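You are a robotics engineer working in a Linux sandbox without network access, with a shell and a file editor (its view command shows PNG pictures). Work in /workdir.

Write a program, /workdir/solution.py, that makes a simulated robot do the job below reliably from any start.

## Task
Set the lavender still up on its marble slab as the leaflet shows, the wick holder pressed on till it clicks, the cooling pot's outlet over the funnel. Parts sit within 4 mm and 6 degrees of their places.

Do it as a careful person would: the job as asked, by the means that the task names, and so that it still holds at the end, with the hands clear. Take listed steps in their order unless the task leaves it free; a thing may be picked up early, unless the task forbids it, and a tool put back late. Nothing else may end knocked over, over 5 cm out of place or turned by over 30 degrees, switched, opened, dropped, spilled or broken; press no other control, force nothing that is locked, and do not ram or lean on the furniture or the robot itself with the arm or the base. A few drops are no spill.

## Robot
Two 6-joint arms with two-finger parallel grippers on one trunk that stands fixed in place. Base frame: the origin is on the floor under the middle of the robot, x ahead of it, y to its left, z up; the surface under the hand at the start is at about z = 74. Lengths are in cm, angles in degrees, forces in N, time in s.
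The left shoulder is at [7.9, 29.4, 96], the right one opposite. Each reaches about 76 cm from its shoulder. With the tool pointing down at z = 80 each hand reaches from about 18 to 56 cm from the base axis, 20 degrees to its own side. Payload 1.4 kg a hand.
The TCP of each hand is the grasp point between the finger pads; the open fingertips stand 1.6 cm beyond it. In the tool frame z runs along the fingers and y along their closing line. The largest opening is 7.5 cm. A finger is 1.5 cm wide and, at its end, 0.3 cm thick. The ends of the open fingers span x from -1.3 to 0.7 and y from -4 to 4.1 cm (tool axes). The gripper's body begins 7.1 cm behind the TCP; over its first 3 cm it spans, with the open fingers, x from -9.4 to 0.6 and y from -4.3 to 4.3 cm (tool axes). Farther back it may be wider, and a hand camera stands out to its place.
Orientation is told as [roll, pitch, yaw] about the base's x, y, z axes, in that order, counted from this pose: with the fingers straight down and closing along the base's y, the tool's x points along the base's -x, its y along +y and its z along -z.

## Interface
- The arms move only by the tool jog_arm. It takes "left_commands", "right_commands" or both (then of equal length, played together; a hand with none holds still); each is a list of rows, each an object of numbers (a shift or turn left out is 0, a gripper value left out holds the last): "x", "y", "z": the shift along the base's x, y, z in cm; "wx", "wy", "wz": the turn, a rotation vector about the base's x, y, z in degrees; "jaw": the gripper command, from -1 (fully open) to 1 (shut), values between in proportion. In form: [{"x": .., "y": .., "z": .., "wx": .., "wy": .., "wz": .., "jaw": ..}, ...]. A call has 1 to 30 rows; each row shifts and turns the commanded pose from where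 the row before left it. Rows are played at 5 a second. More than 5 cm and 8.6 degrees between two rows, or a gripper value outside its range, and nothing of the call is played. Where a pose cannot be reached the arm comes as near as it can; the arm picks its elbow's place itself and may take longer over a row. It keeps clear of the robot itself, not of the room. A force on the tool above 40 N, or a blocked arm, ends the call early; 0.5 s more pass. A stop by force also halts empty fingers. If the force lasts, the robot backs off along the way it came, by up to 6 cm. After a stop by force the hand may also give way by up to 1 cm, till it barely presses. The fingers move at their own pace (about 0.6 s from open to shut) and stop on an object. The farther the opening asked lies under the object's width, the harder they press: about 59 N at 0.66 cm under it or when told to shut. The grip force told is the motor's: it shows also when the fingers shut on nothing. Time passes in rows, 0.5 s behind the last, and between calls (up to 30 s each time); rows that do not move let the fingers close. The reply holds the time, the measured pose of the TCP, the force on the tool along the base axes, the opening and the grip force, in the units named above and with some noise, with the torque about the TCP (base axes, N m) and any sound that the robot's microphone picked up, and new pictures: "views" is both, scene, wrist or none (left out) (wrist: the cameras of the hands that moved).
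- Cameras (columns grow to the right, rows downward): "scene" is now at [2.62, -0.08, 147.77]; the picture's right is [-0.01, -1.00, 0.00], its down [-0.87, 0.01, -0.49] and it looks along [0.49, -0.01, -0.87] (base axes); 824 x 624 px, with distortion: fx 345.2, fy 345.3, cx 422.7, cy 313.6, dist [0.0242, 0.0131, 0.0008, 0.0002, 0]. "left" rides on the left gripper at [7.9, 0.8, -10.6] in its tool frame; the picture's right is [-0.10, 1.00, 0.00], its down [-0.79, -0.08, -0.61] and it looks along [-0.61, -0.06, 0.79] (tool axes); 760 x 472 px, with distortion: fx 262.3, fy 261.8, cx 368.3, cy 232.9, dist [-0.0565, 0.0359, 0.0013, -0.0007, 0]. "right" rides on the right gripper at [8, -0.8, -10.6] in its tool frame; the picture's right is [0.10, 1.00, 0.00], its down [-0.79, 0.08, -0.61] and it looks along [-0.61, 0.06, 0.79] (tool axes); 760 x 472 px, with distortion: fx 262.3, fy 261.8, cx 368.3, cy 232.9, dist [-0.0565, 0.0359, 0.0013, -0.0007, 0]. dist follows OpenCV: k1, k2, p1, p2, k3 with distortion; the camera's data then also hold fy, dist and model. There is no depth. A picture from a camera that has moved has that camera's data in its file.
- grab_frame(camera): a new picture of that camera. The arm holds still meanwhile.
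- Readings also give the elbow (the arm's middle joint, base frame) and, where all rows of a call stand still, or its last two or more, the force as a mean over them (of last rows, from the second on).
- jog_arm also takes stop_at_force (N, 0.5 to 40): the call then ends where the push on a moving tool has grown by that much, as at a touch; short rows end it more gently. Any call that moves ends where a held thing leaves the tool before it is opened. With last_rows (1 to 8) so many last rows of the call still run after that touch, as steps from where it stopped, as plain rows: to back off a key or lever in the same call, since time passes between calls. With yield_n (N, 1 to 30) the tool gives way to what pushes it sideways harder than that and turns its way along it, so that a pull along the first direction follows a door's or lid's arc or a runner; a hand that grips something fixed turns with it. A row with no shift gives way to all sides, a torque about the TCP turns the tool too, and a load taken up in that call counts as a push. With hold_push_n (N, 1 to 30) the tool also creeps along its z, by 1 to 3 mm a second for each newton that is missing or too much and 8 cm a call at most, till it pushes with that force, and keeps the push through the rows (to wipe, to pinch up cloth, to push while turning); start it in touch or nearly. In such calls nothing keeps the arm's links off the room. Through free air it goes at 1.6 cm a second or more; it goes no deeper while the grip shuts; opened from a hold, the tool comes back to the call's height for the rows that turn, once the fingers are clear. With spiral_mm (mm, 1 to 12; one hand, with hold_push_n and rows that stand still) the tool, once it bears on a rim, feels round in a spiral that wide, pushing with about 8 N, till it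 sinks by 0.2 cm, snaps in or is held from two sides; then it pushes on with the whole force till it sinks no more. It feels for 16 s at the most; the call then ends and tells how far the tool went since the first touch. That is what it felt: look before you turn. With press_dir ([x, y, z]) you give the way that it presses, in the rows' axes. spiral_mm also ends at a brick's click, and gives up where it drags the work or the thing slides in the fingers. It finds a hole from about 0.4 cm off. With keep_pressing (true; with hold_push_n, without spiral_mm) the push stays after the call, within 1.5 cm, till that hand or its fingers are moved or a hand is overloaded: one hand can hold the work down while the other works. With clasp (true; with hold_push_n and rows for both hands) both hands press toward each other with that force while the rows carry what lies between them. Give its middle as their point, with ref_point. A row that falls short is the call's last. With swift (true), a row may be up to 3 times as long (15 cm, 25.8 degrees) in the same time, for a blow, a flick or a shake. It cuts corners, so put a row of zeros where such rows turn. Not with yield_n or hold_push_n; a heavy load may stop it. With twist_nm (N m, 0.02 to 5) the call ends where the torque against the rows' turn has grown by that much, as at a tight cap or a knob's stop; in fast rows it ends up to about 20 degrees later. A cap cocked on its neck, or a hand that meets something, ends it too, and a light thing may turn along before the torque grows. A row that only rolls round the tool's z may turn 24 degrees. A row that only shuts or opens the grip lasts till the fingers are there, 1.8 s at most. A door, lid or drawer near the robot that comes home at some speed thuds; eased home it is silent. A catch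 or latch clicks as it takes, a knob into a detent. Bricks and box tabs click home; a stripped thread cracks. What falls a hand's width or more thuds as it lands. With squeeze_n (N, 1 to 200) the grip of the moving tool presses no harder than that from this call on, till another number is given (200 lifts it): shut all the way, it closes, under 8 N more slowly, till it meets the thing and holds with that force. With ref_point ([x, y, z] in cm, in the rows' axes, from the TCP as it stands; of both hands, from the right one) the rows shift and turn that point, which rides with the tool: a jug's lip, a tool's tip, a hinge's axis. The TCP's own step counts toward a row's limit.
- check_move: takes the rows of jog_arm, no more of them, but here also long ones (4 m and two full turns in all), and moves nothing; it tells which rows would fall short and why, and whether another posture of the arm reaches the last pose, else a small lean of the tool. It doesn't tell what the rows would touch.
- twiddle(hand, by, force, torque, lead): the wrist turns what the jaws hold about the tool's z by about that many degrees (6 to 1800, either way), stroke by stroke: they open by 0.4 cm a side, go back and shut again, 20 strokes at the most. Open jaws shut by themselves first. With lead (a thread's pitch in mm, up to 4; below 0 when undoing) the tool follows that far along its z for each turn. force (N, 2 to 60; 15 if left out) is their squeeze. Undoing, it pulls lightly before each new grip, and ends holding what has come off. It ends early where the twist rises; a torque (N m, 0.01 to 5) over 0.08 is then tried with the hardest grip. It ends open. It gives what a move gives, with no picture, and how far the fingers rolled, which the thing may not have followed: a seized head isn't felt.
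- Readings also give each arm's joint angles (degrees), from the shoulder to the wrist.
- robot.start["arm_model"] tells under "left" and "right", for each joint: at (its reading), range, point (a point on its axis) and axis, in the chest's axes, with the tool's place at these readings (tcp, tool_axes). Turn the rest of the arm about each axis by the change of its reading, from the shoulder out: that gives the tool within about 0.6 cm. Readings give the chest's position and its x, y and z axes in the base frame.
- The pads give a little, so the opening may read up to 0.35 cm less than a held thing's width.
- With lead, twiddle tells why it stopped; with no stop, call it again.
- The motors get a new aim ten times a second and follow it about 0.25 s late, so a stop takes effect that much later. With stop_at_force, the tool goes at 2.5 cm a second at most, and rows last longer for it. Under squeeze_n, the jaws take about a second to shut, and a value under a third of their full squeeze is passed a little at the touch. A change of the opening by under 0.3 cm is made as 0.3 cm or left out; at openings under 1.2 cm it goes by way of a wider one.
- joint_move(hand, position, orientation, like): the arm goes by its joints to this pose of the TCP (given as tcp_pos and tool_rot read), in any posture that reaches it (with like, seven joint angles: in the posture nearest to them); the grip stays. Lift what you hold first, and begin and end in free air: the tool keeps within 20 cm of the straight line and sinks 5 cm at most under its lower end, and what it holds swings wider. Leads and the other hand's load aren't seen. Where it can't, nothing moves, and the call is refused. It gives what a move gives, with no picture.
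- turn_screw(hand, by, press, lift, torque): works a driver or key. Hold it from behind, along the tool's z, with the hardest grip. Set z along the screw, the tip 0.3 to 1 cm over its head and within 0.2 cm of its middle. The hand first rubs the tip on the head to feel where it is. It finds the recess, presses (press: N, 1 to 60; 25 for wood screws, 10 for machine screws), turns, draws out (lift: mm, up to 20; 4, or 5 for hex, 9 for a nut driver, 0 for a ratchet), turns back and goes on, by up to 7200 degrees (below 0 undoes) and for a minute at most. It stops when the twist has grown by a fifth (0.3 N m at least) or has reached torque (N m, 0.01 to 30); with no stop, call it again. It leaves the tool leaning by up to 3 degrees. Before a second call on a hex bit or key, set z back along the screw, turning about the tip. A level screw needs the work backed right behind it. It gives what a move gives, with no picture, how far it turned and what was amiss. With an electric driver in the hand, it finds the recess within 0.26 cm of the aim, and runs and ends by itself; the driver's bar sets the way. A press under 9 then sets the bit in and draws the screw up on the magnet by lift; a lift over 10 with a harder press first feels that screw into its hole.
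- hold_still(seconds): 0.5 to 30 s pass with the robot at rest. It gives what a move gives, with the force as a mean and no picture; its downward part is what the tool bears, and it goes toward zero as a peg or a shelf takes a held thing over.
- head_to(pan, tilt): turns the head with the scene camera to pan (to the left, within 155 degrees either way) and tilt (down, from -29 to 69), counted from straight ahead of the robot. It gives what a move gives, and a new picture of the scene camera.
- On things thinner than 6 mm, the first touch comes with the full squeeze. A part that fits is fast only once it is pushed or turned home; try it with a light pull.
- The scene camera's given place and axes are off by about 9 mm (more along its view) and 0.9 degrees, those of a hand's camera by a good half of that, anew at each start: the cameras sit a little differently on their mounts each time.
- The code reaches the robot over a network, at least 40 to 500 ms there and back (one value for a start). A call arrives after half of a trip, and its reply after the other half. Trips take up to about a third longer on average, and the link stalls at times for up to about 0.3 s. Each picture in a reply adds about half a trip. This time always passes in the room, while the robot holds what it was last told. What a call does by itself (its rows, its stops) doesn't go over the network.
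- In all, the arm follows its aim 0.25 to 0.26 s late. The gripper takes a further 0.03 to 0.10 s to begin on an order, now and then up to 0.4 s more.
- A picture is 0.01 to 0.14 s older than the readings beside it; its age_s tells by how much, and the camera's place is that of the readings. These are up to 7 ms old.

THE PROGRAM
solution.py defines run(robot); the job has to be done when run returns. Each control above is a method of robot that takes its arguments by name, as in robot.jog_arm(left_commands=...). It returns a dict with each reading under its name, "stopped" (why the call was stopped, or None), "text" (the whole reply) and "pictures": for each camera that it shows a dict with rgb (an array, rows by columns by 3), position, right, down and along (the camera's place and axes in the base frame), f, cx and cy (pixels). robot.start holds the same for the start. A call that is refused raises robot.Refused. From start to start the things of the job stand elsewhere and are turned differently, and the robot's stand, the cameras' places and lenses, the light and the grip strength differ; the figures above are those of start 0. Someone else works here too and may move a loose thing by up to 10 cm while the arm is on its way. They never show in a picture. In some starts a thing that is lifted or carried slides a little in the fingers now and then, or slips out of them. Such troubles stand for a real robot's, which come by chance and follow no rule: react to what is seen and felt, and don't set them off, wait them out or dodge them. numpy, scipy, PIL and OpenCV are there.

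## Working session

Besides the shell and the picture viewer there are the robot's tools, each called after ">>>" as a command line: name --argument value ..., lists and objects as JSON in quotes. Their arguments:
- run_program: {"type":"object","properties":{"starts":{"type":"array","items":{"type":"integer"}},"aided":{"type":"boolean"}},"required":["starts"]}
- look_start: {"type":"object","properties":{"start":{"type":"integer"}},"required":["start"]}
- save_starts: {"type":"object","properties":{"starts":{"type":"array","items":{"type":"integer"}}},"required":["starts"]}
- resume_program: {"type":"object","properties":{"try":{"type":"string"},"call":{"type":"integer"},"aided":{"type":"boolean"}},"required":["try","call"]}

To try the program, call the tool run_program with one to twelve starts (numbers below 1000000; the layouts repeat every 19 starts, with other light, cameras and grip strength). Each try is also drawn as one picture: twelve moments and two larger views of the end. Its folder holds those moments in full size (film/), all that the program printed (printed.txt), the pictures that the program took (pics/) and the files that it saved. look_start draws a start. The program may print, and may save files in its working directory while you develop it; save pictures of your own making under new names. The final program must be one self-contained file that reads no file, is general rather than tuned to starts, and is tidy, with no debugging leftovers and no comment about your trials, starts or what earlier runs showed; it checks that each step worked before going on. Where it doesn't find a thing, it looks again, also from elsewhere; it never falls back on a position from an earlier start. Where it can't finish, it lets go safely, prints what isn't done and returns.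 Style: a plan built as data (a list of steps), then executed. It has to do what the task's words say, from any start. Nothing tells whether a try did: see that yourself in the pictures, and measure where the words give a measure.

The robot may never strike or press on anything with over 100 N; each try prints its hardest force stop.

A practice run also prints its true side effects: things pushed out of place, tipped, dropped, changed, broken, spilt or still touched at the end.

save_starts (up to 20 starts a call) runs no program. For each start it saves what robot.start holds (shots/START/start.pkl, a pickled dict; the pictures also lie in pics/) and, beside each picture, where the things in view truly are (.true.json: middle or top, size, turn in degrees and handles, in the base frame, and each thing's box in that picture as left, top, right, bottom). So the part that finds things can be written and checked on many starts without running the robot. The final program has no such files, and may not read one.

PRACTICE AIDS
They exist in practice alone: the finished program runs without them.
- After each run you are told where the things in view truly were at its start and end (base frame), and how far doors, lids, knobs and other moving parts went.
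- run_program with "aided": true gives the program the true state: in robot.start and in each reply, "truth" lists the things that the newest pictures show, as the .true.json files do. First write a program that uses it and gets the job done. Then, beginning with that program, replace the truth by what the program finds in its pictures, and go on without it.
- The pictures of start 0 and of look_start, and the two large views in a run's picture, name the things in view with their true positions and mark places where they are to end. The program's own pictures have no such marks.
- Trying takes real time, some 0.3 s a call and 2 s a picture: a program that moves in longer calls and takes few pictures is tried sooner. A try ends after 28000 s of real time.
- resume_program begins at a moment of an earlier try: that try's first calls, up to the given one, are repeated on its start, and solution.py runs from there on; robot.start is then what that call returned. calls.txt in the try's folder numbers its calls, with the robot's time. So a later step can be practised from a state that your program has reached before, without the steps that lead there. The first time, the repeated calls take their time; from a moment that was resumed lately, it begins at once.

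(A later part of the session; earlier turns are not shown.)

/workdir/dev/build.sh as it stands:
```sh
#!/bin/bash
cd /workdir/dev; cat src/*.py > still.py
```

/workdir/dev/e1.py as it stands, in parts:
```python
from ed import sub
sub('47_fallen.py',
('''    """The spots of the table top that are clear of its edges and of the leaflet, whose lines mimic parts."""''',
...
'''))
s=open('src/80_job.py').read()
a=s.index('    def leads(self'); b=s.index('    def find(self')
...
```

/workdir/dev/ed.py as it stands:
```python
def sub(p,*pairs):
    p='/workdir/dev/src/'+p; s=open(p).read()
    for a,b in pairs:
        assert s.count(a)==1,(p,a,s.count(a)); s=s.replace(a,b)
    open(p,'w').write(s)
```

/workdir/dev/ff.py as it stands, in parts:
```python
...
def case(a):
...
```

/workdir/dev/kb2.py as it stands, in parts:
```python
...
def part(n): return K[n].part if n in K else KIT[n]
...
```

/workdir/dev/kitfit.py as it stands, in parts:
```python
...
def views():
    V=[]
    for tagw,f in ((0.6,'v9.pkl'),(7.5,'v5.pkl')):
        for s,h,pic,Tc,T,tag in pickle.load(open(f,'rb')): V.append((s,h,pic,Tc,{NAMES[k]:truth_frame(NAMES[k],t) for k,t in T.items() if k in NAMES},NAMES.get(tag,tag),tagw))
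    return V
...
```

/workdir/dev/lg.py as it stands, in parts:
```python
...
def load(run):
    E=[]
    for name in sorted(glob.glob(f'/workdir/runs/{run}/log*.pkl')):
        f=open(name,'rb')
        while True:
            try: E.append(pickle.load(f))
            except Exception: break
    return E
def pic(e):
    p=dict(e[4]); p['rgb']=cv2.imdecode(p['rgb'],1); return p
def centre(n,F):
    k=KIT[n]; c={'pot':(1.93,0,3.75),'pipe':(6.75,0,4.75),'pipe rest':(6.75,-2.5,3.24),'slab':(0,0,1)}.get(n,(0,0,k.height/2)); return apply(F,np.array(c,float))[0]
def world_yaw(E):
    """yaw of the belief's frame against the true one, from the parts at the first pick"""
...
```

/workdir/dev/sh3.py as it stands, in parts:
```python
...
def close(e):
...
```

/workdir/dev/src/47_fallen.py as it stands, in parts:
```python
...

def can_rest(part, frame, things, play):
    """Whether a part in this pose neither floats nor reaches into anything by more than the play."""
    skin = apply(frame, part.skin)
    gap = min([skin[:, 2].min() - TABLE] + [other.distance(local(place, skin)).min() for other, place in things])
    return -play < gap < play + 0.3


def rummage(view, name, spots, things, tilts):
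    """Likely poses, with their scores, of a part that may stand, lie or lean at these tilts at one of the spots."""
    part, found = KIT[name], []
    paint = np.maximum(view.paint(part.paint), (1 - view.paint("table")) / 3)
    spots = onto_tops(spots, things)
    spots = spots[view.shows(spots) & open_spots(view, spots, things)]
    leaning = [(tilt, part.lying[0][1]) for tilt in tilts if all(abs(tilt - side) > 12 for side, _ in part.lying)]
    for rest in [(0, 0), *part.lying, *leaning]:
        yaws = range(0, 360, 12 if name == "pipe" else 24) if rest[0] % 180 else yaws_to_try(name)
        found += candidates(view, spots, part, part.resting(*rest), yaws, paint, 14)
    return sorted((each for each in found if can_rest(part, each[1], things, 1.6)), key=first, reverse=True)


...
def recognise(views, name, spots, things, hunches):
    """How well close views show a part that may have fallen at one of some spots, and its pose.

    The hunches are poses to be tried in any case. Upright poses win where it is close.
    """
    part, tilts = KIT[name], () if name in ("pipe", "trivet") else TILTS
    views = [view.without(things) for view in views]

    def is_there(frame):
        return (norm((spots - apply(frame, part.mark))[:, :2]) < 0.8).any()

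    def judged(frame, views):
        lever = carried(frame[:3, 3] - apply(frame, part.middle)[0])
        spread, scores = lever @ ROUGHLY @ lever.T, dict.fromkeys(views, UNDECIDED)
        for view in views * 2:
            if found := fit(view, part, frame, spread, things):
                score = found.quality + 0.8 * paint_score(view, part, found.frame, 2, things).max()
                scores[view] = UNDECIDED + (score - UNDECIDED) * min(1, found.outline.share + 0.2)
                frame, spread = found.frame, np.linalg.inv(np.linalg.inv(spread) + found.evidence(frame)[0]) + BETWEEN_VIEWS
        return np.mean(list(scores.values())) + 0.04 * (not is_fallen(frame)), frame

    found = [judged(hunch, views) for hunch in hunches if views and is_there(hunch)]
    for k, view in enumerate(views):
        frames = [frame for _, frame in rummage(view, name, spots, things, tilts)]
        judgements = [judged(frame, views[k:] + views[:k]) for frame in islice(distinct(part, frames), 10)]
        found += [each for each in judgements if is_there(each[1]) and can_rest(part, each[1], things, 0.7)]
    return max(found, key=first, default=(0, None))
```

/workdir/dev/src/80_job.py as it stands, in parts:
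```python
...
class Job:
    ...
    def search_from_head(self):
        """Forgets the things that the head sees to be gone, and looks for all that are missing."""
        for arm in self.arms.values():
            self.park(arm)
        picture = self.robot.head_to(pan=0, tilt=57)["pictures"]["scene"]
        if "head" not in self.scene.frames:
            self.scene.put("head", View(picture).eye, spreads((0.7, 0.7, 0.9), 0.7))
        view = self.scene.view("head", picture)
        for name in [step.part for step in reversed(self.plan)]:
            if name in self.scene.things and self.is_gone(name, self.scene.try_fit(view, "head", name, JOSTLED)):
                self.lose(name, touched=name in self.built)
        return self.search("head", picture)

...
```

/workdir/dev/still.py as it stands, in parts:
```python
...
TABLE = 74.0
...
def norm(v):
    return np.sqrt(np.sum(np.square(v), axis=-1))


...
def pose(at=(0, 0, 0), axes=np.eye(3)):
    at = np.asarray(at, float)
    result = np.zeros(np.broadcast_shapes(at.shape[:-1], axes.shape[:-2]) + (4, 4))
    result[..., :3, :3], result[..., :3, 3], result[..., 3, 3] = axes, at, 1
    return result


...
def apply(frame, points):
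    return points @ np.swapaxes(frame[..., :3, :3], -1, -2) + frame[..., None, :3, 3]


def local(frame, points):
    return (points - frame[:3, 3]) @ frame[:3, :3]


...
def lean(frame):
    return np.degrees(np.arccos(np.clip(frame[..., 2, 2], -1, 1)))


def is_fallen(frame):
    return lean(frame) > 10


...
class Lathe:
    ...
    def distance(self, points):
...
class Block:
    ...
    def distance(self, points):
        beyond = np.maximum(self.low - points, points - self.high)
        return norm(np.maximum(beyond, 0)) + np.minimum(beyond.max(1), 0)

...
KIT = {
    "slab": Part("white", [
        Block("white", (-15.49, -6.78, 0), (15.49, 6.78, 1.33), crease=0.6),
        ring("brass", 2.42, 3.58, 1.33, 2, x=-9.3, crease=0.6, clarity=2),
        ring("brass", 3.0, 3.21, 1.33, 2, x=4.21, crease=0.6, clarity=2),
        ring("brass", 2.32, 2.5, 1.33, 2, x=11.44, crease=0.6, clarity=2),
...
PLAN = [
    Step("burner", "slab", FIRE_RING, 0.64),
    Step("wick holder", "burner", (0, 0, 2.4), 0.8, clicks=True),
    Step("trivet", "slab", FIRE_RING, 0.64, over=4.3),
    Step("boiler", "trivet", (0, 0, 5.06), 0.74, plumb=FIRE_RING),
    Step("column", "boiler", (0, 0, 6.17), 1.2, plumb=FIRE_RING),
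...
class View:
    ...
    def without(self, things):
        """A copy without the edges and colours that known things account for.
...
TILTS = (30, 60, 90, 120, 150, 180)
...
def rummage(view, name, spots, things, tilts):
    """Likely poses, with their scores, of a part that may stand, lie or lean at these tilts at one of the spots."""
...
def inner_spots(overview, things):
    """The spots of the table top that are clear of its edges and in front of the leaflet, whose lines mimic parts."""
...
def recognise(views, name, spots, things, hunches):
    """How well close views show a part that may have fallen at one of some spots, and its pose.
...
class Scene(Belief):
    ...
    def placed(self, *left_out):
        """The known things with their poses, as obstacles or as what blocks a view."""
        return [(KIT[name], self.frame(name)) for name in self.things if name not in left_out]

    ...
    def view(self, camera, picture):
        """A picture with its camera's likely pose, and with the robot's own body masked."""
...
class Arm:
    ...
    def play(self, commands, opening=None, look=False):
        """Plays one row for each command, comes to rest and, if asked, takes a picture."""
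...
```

View /workdir/pics/a.png

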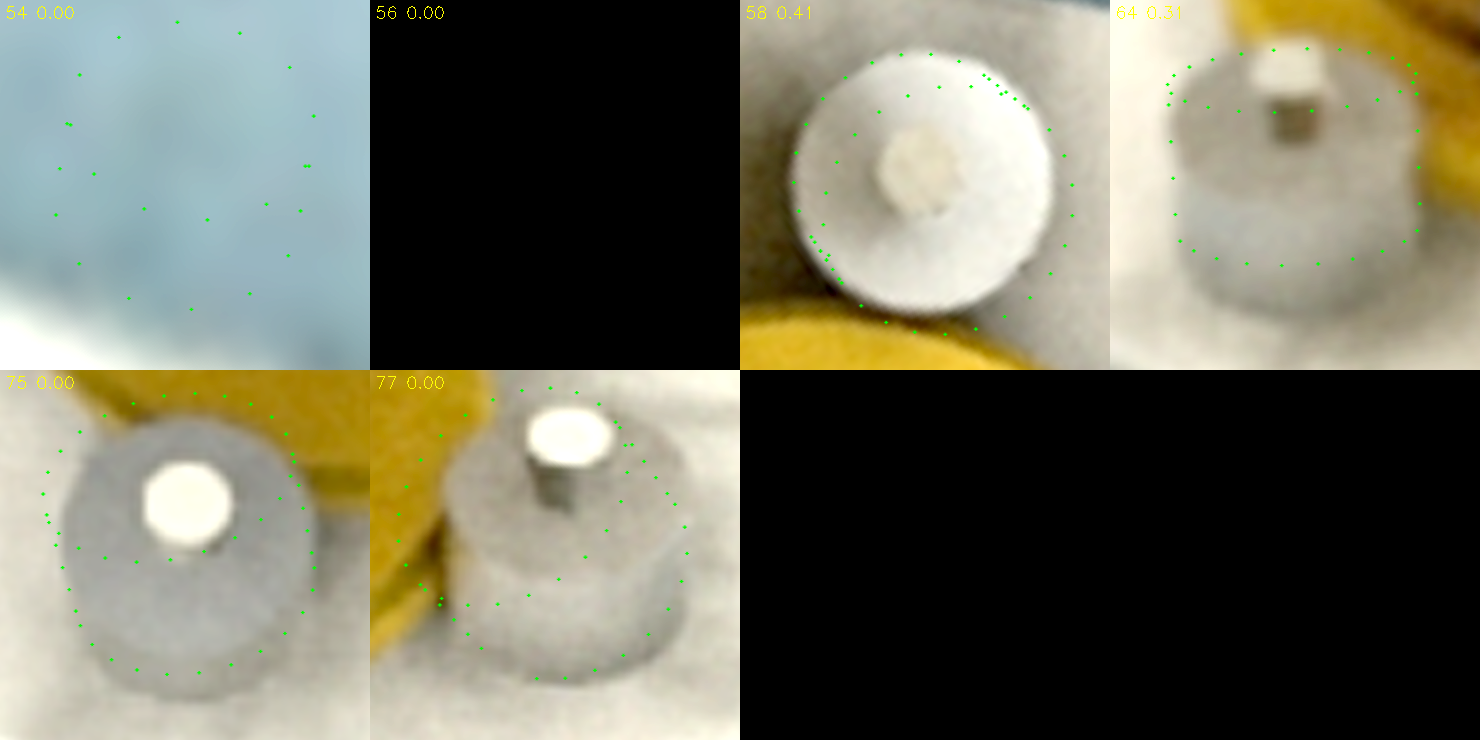

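```bash
cd /workdir/dev; export OMP_NUM_THREADS=1 OPENBLAS_NUM_THREADS=1; cat src/40_sight.py; cat a5.py
```

```text
# ----------------------------------------------------------------------------------- pictures

DIRECTIONS = 8
CLEAR_EDGE = 0.035
REACH = 60
MARGINS = ((0, 0), (REACH, REACH), (REACH, REACH))
PAINTS = ["table", "white", "grey", "black", "blue", "purple", "wood", "copper", "brass", "walnut", "steel"]
BROWNS = ("copper", "brass", "walnut")


class View:
    """One picture, with its lens and the pose of its camera (x right, y down, z along)."""

    def __init__(self, picture):
        self.rgb, self.dist = picture["rgb"], np.array(picture["dist"], float)
        self.focal = np.array([picture["f"], picture["fy"]])
        self.centre = np.array([picture["cx"], picture["cy"]])
        axes = np.array([picture["right"], picture["down"], picture["along"]]).T
        self.eye = pose(picture["position"], Rotation.from_matrix(axes).as_matrix())
        self.tones = cv2.GaussianBlur(np.sqrt(self.rgb.astype(np.float32) / 255 + 0.02), (0, 0), 0.7)
        self.free = np.pad(np.ones(np.subtract(self.rgb.shape[:2], 6), np.uint8), 3)
        self.palette = PAINTS[:-1]

    def pixels(self, points):
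        seen = local(self.eye, points)
        x, y = np.moveaxis(seen[..., :2] / np.maximum(seen[..., 2:], 0.5), -1, 0)
        k1, k2, p1, p2, _ = self.dist
        r = np.minimum(x * x + y * y, 6)
        gain = 1 + k1 * r + k2 * r * r + 2 * p1 * y + 2 * p2 * x
        return np.stack([x * gain + p2 * r, y * gain + p1 * r], -1) * self.focal + self.centre

    def rays(self, pixels):
        plane = (np.reshape(pixels, (-1, 1, 2)) - self.centre) / self.focal
        plane = cv2.undistortPointsIter(plane, np.eye(3), self.dist, None, None, (3, 30, 1e-8))[:, 0]
        return unit(np.c_[plane, np.ones(len(plane))]) @ self.eye[:3, :3].T

    def meeting(self, pixels, height):
        """Where the rays through pixels meet a level plane."""
        rays = self.rays(pixels)
        return self.eye[:3, 3] + rays * ((height - self.eye[2, 3]) / np.minimum(rays[:, 2], -1e-3))[:, None]

    def sample(self, image, pixels):
        if not len(pixels):
            return np.zeros(pixels.shape[:-1] + image.shape[2:])
        values = cv2.remap(image, pixels.reshape(len(pixels), -1, 2).astype(np.float32), None, cv2.INTER_LINEAR)
        return values.reshape(pixels.shape[:-1] + image.shape[2:])

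    def shows(self, points):
        inside = self.sample(self.free, self.pixels(points)) > 0
        return inside & (local(self.eye, points)[:, 2] > 3)

    def mask_fingers(self, tool, opening):
        outline = np.vstack([FINGER, (0.6, 3.4, -6.3), (0.6, 3.4, -8), (-4.8, 0, -8)]) + [0, opening / 2, 0]
        covered = np.zeros_like(self.free)
        for side in (1, -1):
            cv2.fillPoly(covered, [np.round(self.pixels(apply(tool, outline * [1, side, 1]))).astype(np.int32)], 1)
        covered[335:] = 1
        self.free[cv2.dilate(covered, np.ones((9, 9), np.uint8)) > 0] = 0

    def mask_spheres(self, centres, radii):
        depths = local(self.eye, centres)[:, 2]
        ahead = depths > np.maximum(0.4 * norm(centres - self.eye[:3, 3]), 5)
        for pixel, radius in zip(self.pixels(centres[ahead]), ((1.2 * radii + 2) * self.focal[0] / depths)[ahead]):
            cv2.circle(self.free, tuple(int(p) for p in pixel), int(radius), 0, -1)

    def without(self, things):
        """A copy without the edges and colours that known things account for.

        All that stands out from the table then counts a little toward every paint.
        """
        view = deepcopy(self)
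        layers, view.palette = {paint: view.paint(paint) for paint in PAINTS}, PAINTS
        for part, frame in things:
            pixels, normals, _ = Outline(self, part, frame, things).drawn(frame)
            strokes = pixels[:, None] + normals[:, None, ::-1] * [(4, -4), (-4, 4)]
            cv2.polylines(view.free, np.round(strokes).astype(np.int32), False, 0, 3)
            hull = cv2.convexHull(np.round(self.pixels(apply(frame, part.skin)).clip(-4000, 4000)).astype(np.int32))
            for paint in (part.paint, "steel", "grey", *BROWNS * (part.paint in BROWNS)) if len(pixels) else ():
                cv2.fillConvexPoly(layers[paint], hull, 0)
        for paint in PAINTS[1:]:
            np.maximum(layers[paint], 0.6 * layers["steel"], out=layers[paint])
        vars(view).pop("ridges", None)
        return view

    def peaks(self, pixels, normals, reach):
        """Offsets and strengths of the edges that cross the lines along the normals."""
        steps = np.arange(-2 * reach - 3, 2 * reach + 4) / 2
        lines = pixels[:, None] + steps[:, None] * normals[:, None]
        beside = 1.2 * normals[:, None, ::-1] * [1, -1]
        tones = sum(self.sample(self.tones, lines + k * beside) for k in (-1, 0, 1)) / 3
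        slope = norm(tones[:, 2:] - tones[:, :-2])
        left, middle, right = slope[:, :-2], slope[:, 1:-1], slope[:, 2:]
        peak = (middle > left) & (middle >= right) & (self.sample(self.free, lines[:, 2:-2]) > 0)
        return steps[2:-2] + peak * (left - right) / np.minimum(left - 2 * middle + right, -1e-9) / 4, middle * peak

    @cached_property
    def ridges(self):
        """For each of several directions, where edges run across it, less the clutter about."""
        dx, dy = (cv2.Sobel(self.tones, -1, *order, scale=0.25) for order in ((1, 0), (0, 1)))
        xx, xy, yy = (cv2.transform(a * b, np.ones((1, 3))) for a, b in ((dx, dx), (dx, dy), (dy, dy)))
        layers = []
        for angle in np.arange(DIRECTIONS) * np.pi / DIRECTIONS:
            cos, sin = float(np.cos(angle)), float(np.sin(angle))
            across = np.maximum(cos * cos * xx + 2 * cos * sin * xy + sin * sin * yy, 0)
            ridge = np.minimum(np.sqrt(across) * (across / (xx + yy + 1e-6)) ** 2 / 0.07, 1) * self.free
            layers.append(cv2.GaussianBlur(ridge, (0, 0), 0.9) - 0.7 * cv2.blur(ridge, (13, 13)))
        return np.pad(layers, MARGINS)

    @cached_property
    def paints(self):
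        """For each paint, how much each pixel looks like it, judged against the table top."""
        logs = np.log(cv2.GaussianBlur(self.rgb.astype(np.float32), (0, 0), 0.7) + 8)
        spots = np.array(list(product(range(28, 75, 2), range(-46, 47, 2), [TABLE])))
        spots = spots[self.shows(spots)]
        samples = self.sample(logs, self.pixels(spots)) if len(spots) else logs[::20, ::20].reshape(-1, 3)
        warmth = samples[:, 0] - samples[:, 2]
        red, green, blue = cv2.split(logs - np.median(samples[warmth <= np.percentile(warmth, 70)], axis=0))
        warm, leaf, light = red - blue, green - (red + blue) / 2, (red + green + blue) / 3
        metal, yellow = ramp(warm, 0.5, 1.1), leaf / np.maximum(warm, 0.5)
        pale = ramp(warm, 0.06, 0.22) * ramp(warm, 0.7, 0.5)
        looks = {"table": ramp(abs(warm), 0.25, 0.12) * ramp(abs(leaf), 0.12, 0.06) * ramp(light, -0.9, -0.6),
                 "white": pale * ramp(light, -0.25, 0.15),
                 "grey": pale * ramp(light, -0.7, -0.4) * ramp(light, 0.55, 0.3),
                 "black": ramp(light, -0.6, -1.0) * ramp(abs(warm), 0.7, 0.45),
                 "blue": ramp(warm, -0.3, -0.65),
                 "purple": ramp(leaf, -0.12, -0.3) * ramp(warm, 0.6, 0.3),
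                 "wood": ramp(warm, 0.42, 0.6) * ramp(warm, 1.3, 1.0) * ramp(light, -0.6, -0.2),
                 "copper": metal * ramp(yellow, 0.28, 0.17),
                 "brass": metal * ramp(yellow, 0.1, 0.2),
                 "walnut": metal * ramp(abs(yellow - 0.13), 0.16, 0.07) * ramp(light, -0.2, -0.5)}
        looks["steel"] = (1 - looks["table"]) * np.maximum(ramp(light, -0.7, -0.3), ramp(abs(warm), 0.45, 0.7))
        return np.pad([looks[paint] * self.free for paint in PAINTS], MARGINS)

    def paint(self, name):
        return self.paints[PAINTS.index(name), REACH:-REACH, REACH:-REACH]


def first(row):
    return row[0]


def ramp(values, zero, one):
    return np.clip((values - zero) / (one - zero), 0, 1)


def slide(stack, layers, pixels, weights, reach):
    """The weighted sum of a stack's layers at pixels, for every shift of them up to reach."""
    windows = sliding_window_view(stack, (2 * reach + 1,) * 2, axis=(1, 2))
    last = np.subtract(windows.shape[2:0:-1], 1)
    columns, rows = np.clip(np.round(pixels).astype(int) + REACH - reach, 0, last).T
    return np.tensordot(weights.astype(np.float32), windows[layers, rows, columns], 1)


def summits(score, count):
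    """The shifts at the highest local peaks of a score, with their heights."""
    rows, columns = np.nonzero(score == cv2.dilate(score, np.ones((3, 3), np.uint8)))
    best = np.argsort(-score[rows, columns])[:count]
    return np.c_[columns, rows][best] - len(score) // 2, score[rows, columns][best]


def paint_score(view, part, frame, reach, others=()):
    """How well the colours inside and around a part's outline suit it, for every shift."""
    eye, corners = view.eye[:3, 3], view.pixels(apply(frame, part.skin))
    low, size = corners.min(0), np.ptp(corners, axis=0)
    step = np.sqrt(size.prod()) / 20 + 0.1
    grid = np.stack(np.meshgrid(*[np.arange(a - 4 * step, a + b + 4 * step, step) for a, b in zip(low, size)]), -1)
    pixels = grid.reshape(-1, 2)
    rays, distance = view.rays(pixels), norm(apply(frame, part.middle)[0] - eye)
    usable = view.sample(view.free, pixels) > 0
    for other, place in others:
        usable &= ~other.hides(local(place, eye + rays * distance), local(place, eye))
    paints = np.full(len(pixels), "", object)
    for shape in part.shapes:
        place = frame @ shape.frame
        paints[shape.hides(local(place, eye + rays * (distance + part.radius)), local(place, eye))] = shape.paint
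    covered = (paints != "").astype(np.uint8).reshape(grid.shape[:2])
    around = usable & (cv2.dilate(covered, np.ones((7, 7), np.uint8)) > cv2.dilate(covered, None)).ravel()
    paints[around] = part.paint
    inside = usable & np.isin(paints, view.palette) & ~around
    weights = (inside / max(inside.sum(), 1) - around / max(around.sum(), 1))[inside | around]
    layers = np.array([PAINTS.index(paint) for paint in paints[inside | around]], int)
    return slide(view.paints, layers, pixels[inside | around], weights, reach)


class Outline:
    """The edges of a part that a view ought to show."""

    def __init__(self, view, part, frame, others=()):
        self.eye = local(frame, view.eye[:3, 3])
        self.gap = np.clip(4 * norm(self.eye - part.middle) / view.focal[0], part.radius / 45, 0.8)
        rows = part.edges(self.eye, self.gap)
        points = apply(frame, rows[:, :3])
        keep = view.shows(points)
        for other, place in others:
            sight = unit(view.eye[:3, 3] - points)
            near = keep & (norm(np.cross(apply(place, other.middle) - points, sight)) < other.radius)
            if near.any():
                keep[near] = ~other.hides(local(place, points[near]), local(place, view.eye[:3, 3]))
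        self.view, self.part, self.rows, self.weights = view, part, rows[keep], rows[keep, 6]
        self.share = self.weights.sum() / (rows[:, 6].sum() + 1e-9)
        self.enough = self.weights.sum() > (8 if self.share > 0.3 else 30)

    def middle(self, frame):
        return apply(frame, np.average(self.rows[:, :3], 0, self.weights))[0]

    def drawn(self, frame):
        """Pixels, their normals, and how far the body's motions move them along these."""
        points = apply(frame, self.rows[:, :3])
        pixels = self.view.pixels(points)
        slopes = (self.view.pixels(points[:, None] + 1e-3 * np.eye(3)) - pixels[:, None]) * 1e3
        along = unit(np.einsum("na,nab->nb", self.rows[:, 3:6] @ frame[:3, :3].T, slopes))
        normals = along[:, ::-1] * [1, -1]
        pull = np.einsum("nab,nb->na", slopes, normals)
        return pixels, normals, np.c_[pull, np.cross(points - frame[:3, 3], pull)]

    def overlap(self, frame, reach):
        """How well the outline lies on the picture's edges, for every shift up to reach."""
        pixels, normals, _ = self.drawn(frame)
        layers = np.round(heading(normals) / 180 * DIRECTIONS).astype(int) % DIRECTIONS
        return slide(self.view.ridges, layers, pixels, self.weights / self.weights.sum(), reach)


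def nearest_edges(offsets, strengths, expected, width):
    merit = np.minimum(strengths, 2 * CLEAR_EDGE) * np.exp(-0.5 * ((offsets - expected[:, None]) / width) ** 2)
    best = np.arange(len(merit)), merit.argmax(1)
    return offsets[best], np.minimum(strengths[best] / CLEAR_EDGE, 1) ** 2


def settle(outline, frame, expected, stiffness, widths):
    """Pulls an outline onto the edges near it, against springs toward the expected pose."""
    for width in widths:
        pixels, normals, jacobian = outline.drawn(frame)
        offsets, strengths = outline.view.peaks(pixels, normals, int(2 * width + 2))
        step, strain = np.zeros(6), motion_between(expected, frame)
        for _ in range(4):
            found, clear = nearest_edges(offsets, strengths, jacobian @ step, width)
            trust = outline.weights * clear / (1 + ((found - jacobian @ step) / (0.6 * width)) ** 2) ** 2
            information = (jacobian.T * trust) @ jacobian / width ** 2
            pull = (jacobian.T * trust) @ found / width ** 2
            step = np.linalg.solve(information + stiffness, pull - stiffness @ strain)
        frame = nudged(frame, step)
    return frame, information, trust.sum() / outline.weights.sum()

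"""leads from the head, and scores of the logged close looks"""
from lg import *
from multiprocessing import Pool
import time
def one(run):
    out=[]; E=load(run); H=[e for e in E if e[0]=='see' and e[3]=='head']
    drop=next((e for e in E if e[0]=='print' and 'left the tool' in e[3]),None)
    if not drop: return ''
    name=drop[2]; first_frames=next(e for e in reversed(E) if e[0]=='see' and 'get_to_know' in e[10])[8]
    h=next(e for e in H if e[1]>drop[1]); sc=pickle.loads(h[5]); v=sc.view('head',pic(h)); v0=View(pic(H[0])); things=sc.placed(name)
    T=h[9].get(name); W=world_yaw(E); true=None
    if T: true=centre('slab',sc.frame('slab'))+W.T@(np.array(T['centre'])-h[9]['slab']['centre'])
    spots=inner_spots(v,things); moved=[(KIT[n],sc.frame(n)) for n in sc.things if n!=name and (n not in first_frames or norm((sc.frame(n)-first_frames[n])[:3,3])>1.5)]
    a=novelty(v,v0,name,spots,moved); o=f'{run} {name} true {true} in things {name in sc.things} leads'
    for k in range(5):
        i=a.argmax(); o+=f' {a[i]:.2f}@{norm((spots[i]-true)[:2]):.0f}'; a[norm(spots-spots[i])<4.5]=0
    hid=spots[hiding_places(v,spots,things)]; out.append(o+f' hidden {len(hid)} nearest {norm((hid-true)[:,:2]).min():.1f}')
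    groups=[]; prev=None
    for e in E:
        if e[0]=='see' and 'track_down' in e[10] and e[1]>drop[1]:
            tool=e[8][e[3].split()[0]]; spot=tool[:3,3]+tool[:3,2]*(75.3-tool[2,3])/tool[2,2]
            if groups and len(groups[-1][1])<2 and norm(groups[-1][0]-spot)<3 and e[1]-groups[-1][1][-1][1]<=6 and prev: groups[-1][1].append(e)
            else: groups.append((spot,[e]))
            prev=True
        elif e[0] in('print','plan'): prev=False
    seen=[]
    for spot,es in groups:
        if sum(norm(spot-s)<1.5 for s in seen)>0: continue
        seen.append(spot); views=[]
        for e in es: s2=pickle.loads(e[5]); w=s2.view(e[3],pic(e)); w.eye=e[8][e[3]]; views.append(w)
        near=spots[norm((spots-spot)[:,:2])<6.5]; t0=time.time()
        sc_,F=recognise(views,name,near,[(KIT[m],es[-1][8][m]) for m in s2.things if m!=name],[]) if len(near) else (0,None)
        t=[e[9][name] for e in E if e[0]=='see' and e[1]<=es[-1][1] and name in e[9]][-1]; tr=centre('slab',es[-1][8]['slab'])+W.T@(np.array(t['centre'])-h[9]['slab']['centre'])
        out.append(f'   {[e[1] for e in es]} spot {spot[:2].round()} dist {norm((spot-tr)[:2]):.0f} n {len(near)} score {sc_:.2f} '+(f'off {norm(centre(name,F)-tr):.1f} tilt {lean(F):.0f}/{t.get("tilt")}' if F is not None else '')+f' {time.time()-t0:.0f}s')
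    return '\n'.join(out)
if __name__=='__main__':
    with Pool(2) as p:
        for r in p.imap(one,sys.argv[1:]): print(r,flush=True)
```

```bash
cd /workdir/dev; export OMP_NUM_THREADS=1 OPENBLAS_NUM_THREADS=1; cat > a9.py <<'EOF'
from lg import *
import still as S
run='038_start12'; name='wick holder'; E=load(run); W=world_yaw(E); S_={e[1]:e for e in E if e[0]=='see'}
h=S_[52]; sc=pickle.loads(h[5]); spots=inner_spots(sc.view('head',pic(h)),sc.placed(name))
for ns in ((54,56),(75,77),(82,84),(89,91)):
    es=[S_[n] for n in ns]; views=[]
    for e in es: s2=pickle.loads(e[5]); w=s2.view(e[3],pic(e)); w.eye=e[8][e[3]]; views.append(w)
    things=[(KIT[m],es[-1][8][m]) for m in s2.things if m!=name]
    tr=centre('slab',es[-1][8]['slab'])+W.T@(np.array(h[9][name]['centre'])-h[9]['slab']['centre']); T=pose(tr-(0,0,.95))
    near=spots[norm((spots-tr)[:,:2])<6.5]
    s,F=recognise(views,name,near,things,[]); print(ns,'found',round(s,2),(centre(name,F)-tr).round(2),lean(F).round())
    ru=S.rummage; S.rummage=lambda *a:[]
    s,F=S.recognise(views,name,near,things,[T]); print('   true',round(s,2),(centre(name,F)-tr).round(2),lean(F).round()); S.rummage=ru
    for v in views:
        r=rummage(v.without(things),name,near,things,TILTS); print('   ',[(round(float(a),2),round(float(norm(centre(name,f)-tr)),1),int(lean(f))) for a,f in r[:12]])
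EOF
python a9.py
```

```text
(54, 56) found 0.63 [-0.11 -0.13 -0.33] 153.0
   true 0.62 [0.09 0.07 0.08] 1.0
    [(0.53, 0.0, 0), (0.52, 0.1, 0), (0.5, 0.1, 150), (0.48, 0.1, 150), (0.43, 0.3, 180), (0.41, 0.3, 180), (0.41, 0.1, 119), (0.36, 0.4, 29), (0.35, 0.7, 29), (0.32, 0.2, 90), (0.32, 3.1, 90), (0.29, 5.7, 90)]
    [(0.51, 0.2, 119), (0.44, 0.3, 150), (0.43, 0.2, 0), (0.41, 0.1, 180), (0.4, 0.4, 90), (0.4, 0.3, 29), (0.32, 0.6, 29), (0.28, 0.6, 59), (0.26, 3.4, 59), (0.26, 4.0, 150), (0.24, 4.7, 90), (0.23, 2.1, 150)]
(75, 77) found 0.67 [ 0.08  0.03 -0.55] 180.0
   true 0.6 [0.09 0.03 0.06] 0.0
    [(0.5, 0.2, 0), (0.49, 0.1, 180), (0.4, 0.1, 150), (0.38, 1.5, 90), (0.33, 0.2, 119), (0.3, 2.7, 59), (0.29, 0.4, 29), (0.28, 1.0, 59), (0.26, 1.9, 90), (0.24, 4.9, 90), (0.23, 4.2, 119), (0.23, 4.7, 119)]
    [(0.43, 0.1, 0), (0.42, 0.2, 0), (0.38, 0.5, 150), (0.35, 2.7, 119), (0.35, 0.5, 180), (0.34, 0.6, 59), (0.33, 1.3, 90), (0.33, 0.2, 90), (0.32, 11.5, 29), (0.31, 0.5, 29), (0.28, 1.3, 90), (0.27, 0.4, 119)]
(82, 84) found 0.68 [ 0.07  0.05 -0.52] 179.0
   true 0.59 [0.09 0.03 0.07] 1.0
    [(0.49, 0.3, 119), (0.47, 0.1, 180), (0.46, 0.1, 0), (0.42, 0.4, 29), (0.4, 1.4, 90), (0.38, 0.2, 150), (0.33, 0.5, 119), (0.3, 2.5, 150), (0.29, 0.4, 29), (0.29, 0.4, 29), (0.25, 4.6, 150), (0.25, 4.7, 119)]
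    [(0.51, 0.1, 0), (0.49, 0.2, 0), (0.44, 0.5, 180), (0.42, 0.4, 150), (0.39, 0.4, 150), (0.39, 0.2, 90), (0.38, 0.3, 119), (0.35, 2.4, 150), (0.35, 0.6, 59), (0.34, 2.4, 150), (0.34, 0.6, 59), (0.33, 0.4, 29)]
(89, 91) found 0.68 [ 0.08  0.04 -0.53] 180.0
   true 0.6 [ 0.09 -0.    0.03] 0.0
    [(0.55, 0.4, 150), (0.51, 0.2, 0), (0.44, 0.1, 180), (0.33, 3.4, 59), (0.32, 2.6, 150), (0.32, 0.2, 90), (0.31, 1.4, 90), (0.27, 0.4, 29), (0.26, 0.6, 59), (0.25, 2.1, 180), (0.25, 3.8, 150), (0.24, 4.2, 119)]
    [(0.54, 0.1, 0), (0.52, 0.2, 0), (0.48, 0.1, 0), (0.47, 0.4, 180), (0.44, 0.4, 150), (0.44, 0.5, 180), (0.43, 0.1, 90), (0.36, 0.6, 59), (0.34, 2.3, 150), (0.34, 2.3, 150), (0.34, 0.5, 29), (0.33, 0.3, 119)]
```

```bash
cd /workdir/dev; export OMP_NUM_THREADS=1 OPENBLAS_NUM_THREADS=1; python - <<'EOF'
from ed import sub
sub('47_fallen.py',
('''def can_rest(part, frame, things, play):
    """Whether a part in this pose neither floats nor reaches into anything by more than the play."""
    skin = apply(frame, part.skin)
    gap = min([skin[:, 2].min() - TABLE] + [other.distance(local(place, skin)).min() for other, place in things])
    return -play < gap < play + 0.3
''','''def misfit(part, frame, things):
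    """By how much a part in this pose floats or reaches into anything."""
    skin = apply(frame, part.skin)
    gap = min([skin[:, 2].min() - TABLE] + [other.distance(local(place, skin)).min() for other, place in things])
    return max(-gap, gap - 0.3, 0)
'''),
('''if can_rest(part, each[1], things, 1.6))''','''if misfit(part, each[1], things) < 1.6)'''),
('''        return np.mean(list(scores.values())) + 0.04 * (not is_fallen(frame)), frame
''','''        steady = 0.03 * any(abs(lean(frame) - tilt) < 12 for tilt, _ in part.lying) + 0.07 * (not is_fallen(frame))
        return np.mean(list(scores.values())) + steady - 0.15 * misfit(part, frame, things), frame
'''),
('''    The hunches are poses to be tried in any case. Upright poses win where it is close.''','''    The hunches are poses to be tried in any case. Where it is close, those win in which the part would rest by itself.'''),
('''is_there(each[1]) and can_rest(part, each[1], things, 0.7)]''','''is_there(each[1]) and misfit(part, each[1], things) < 0.7]'''))
sub('80_job.py',
('''        for name in [step.part for step in reversed(self.plan)]:
''','''        for name in [*(step.part for step in reversed(PLAN)), "pipe rest", "slab"]:
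'''))
EOF
./build.sh; ls ../runs | tr '\n' ' '; (time timeout 560 python a5.py 038_start12 038_start5 038_start7 038_start59 038_start2 038_start14) 2>&1 | cut -c1-200
```

```text
002_start1 003_start0 004_start4 005_start0 006_start0 006_start10 006_start3 007_start0 007_start10 007_start3 008_start19 008_start20 008_start21 008_start22 008_start23 008_start24 008_start25 008_start26 008_start27 008_start28 009_start0 009_start19 009_start20 009_start3 010_start0 010_start1 010_start3 010_start4 011_start1 012_start0 012_start1 012_start3 012_start4 013_start0 013_start1 013_start3 013_start5 014_start0 014_start3 014_start5 015_start0 015_start1 015_start10 015_start11 015_start2 015_start3 015_start4 015_start5 015_start6 015_start7 015_start8 015_start9 016_start12 016_start13 016_start14 016_start15 016_start16 016_start17 016_start18 017_start12 017_start2 018_start12 018_start2 018_start7 019_start10 019_start2 019_start3 019_start5 020_start1 020_start2 020_start3 020_start5 021_start2 022_start2 023_start2 024_start5 025_start3 026_start1 027_start40 027_start42 027_start44 027_start48 028_start44 029_start44 029_start45 029_start46 029_start47 029_start49 030_start12 030_start13 030_start14 031_start31 032_start31 033_start31 034_start31 035_start29 035_start32 035_start33 035_start34 035_start35 035_start36 035_start37 036_start29 036_start32 036_start36 036_start37 036_start52 036_start57 036_start58 036_start59 037_start1 037_start10 037_start12 037_start14 037_start2 037_start29 037_start5 037_start52 037_start59 037_start7 038_start10 038_start12 038_start14 038_start2 038_start29 038_start5 038_start59 038_start7 038_start12 wick holder true [30.32  9.61 76.31] in things False leads 0.92@0 0.09@7 0.03@7 0.01@26 0.01@25 hidden 346 nearest 16.7
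   [54, 56] spot [30. 10.] dist 0 n 267 score 0.66 off 0.1 tilt 1/0 17s
   [93, 95] spot [50.  5.] dist 20 n 272 score 0.48 off 22.6 tilt 94/0 10s
   [99, 103] spot [49. -1.] dist 22 n 267 score 0.51 off 18.0 tilt 116/0 12s
   [107, 109] spot [47. 27.] dist 24 n 269 score 0.43 off 25.8 tilt 95/0 11s
   [113, 115] spot [38.  7.] dist 8 n 269 score 0.30 off 2.6 tilt 124/0 21s
   [119, 121] spot [30. 37.] dist 27 n 272 score 0.45 off 29.9 tilt 148/0 12s
   [125, 129] spot [56.  6.] dist 26 n 161 score 0.46 off 22.9 tilt 120/0 9s
   [133, 135] spot [42. 36.] dist 28 n 272 score 0.52 off 30.5 tilt 104/0 13s
   [139] spot [57. -8.] dist 32 n 182 score 0.59 off 29.7 tilt 38/0 6s
   [143] spot [57. -5.] dist 30 n 177 score 0.45 off 23.7 tilt 90/0 4s
   [145, 149] spot [25. 13.] dist 7 n 215 score 0.61 off 0.1 tilt 1/0 18s
   [153, 157] spot [27.  4.] dist 6 n 263 score 0.63 off 0.5 tilt 179/0 17s
   [161, 163] spot [36. 15.] dist 8 n 271 score 0.35 off 7.6 tilt 150/0 15s
038_start5 thermometer true [ 42.2  -54.93  74.98] in things False leads 0.63@1 0.15@4 0.10@48 0.05@6 0.02@50 hidden 442 nearest 1.2
   [55, 57] spot [ 42. -56.] dist 1 n 273 score 0.81 off 0.4 tilt 41/42 24s
   [59] spot [ 68. -58.] dist 26 n 248 score 0.49 off 21.0 tilt 42/42 3s
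   [61] spot [ 68. -43.] dist 28 n 270 score 0.72 off 24.2 tilt 127/42 4s
   [63, 65] spot [ 47. -51.] dist 7 n 273 score 0.64 off 0.3 tilt 63/42 15s
   [67, 69] spot [ 60. -45.] dist 20 n 272 score 0.26 off 23.3 tilt 43/42 17s
   [71, 73] spot [ 60. -57.] dist 18 n 252 score 0.24 off 21.7 tilt 85/42 14s
   [75, 77] spot [ 63. -51.] dist 21 n 271 score 0.31 off 26.3 tilt 42/42 14s
   [79, 81] spot [ 35. -51.] dist 8 n 273 score 0.47 off 1.7 tilt 103/42 7s
   [83] spot [ 75. -49.] dist 33 n 269 score 0.45 off 37.5 tilt 90/42 2s
   [85, 87] spot [ 55. -50.] dist 14 n 273 score 0.49 off 9.1 tilt 59/42 22s
   [89, 91] spot [ 35. -34.] dist 22 n 272 score 0.34 off 24.7 tilt 86/42 11s
   [93, 97] spot [ 36. -27.] dist 29 n 272 score 0.32 off 28.8 tilt 89/42 15s
038_start7 wick holder true [43.51 29.01 74.88] in things False leads 0.71@1 0.11@22 0.06@63 0.05@27 0.03@21 hidden 395 nearest 3.2
   [56, 58] spot [43. 27.] dist 2 n 269 score 1.10 off 0.1 tilt 141/140 14s
038_start59 wick holder true [38.05 26.88 74.89] in things True leads 0.70@0 0.09@10 0.08@15 0.03@69 0.02@71 hidden 424 nearest 3.6
   [54, 56] spot [38. 27.] dist 0 n 267 score 1.17 off 0.2 tilt 3/0 13s
038_start2 wick holder true [40.93 28.27 74.89] in things True leads 0.64@0 0.09@74 0.02@8 0.02@51 0.00@73 hidden 429 nearest 4.4
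   [57, 59] spot [41. 29.] dist 0 n 270 score 1.16 off 0.2 tilt 1/0 16s
038_start14 thermometer true [ 49.86 -36.69  75.02] in things False leads 0.43@1 0.23@8 0.21@14 0.04@13 0.04@10 hidden 428 nearest 8.9
   [53, 55] spot [ 50. -37.] dist 1 n 272 score 1.26 off 0.2 tilt 43/42 13s

real	3m11.279s
user	6m6.189s
sys	0m2.036s
```

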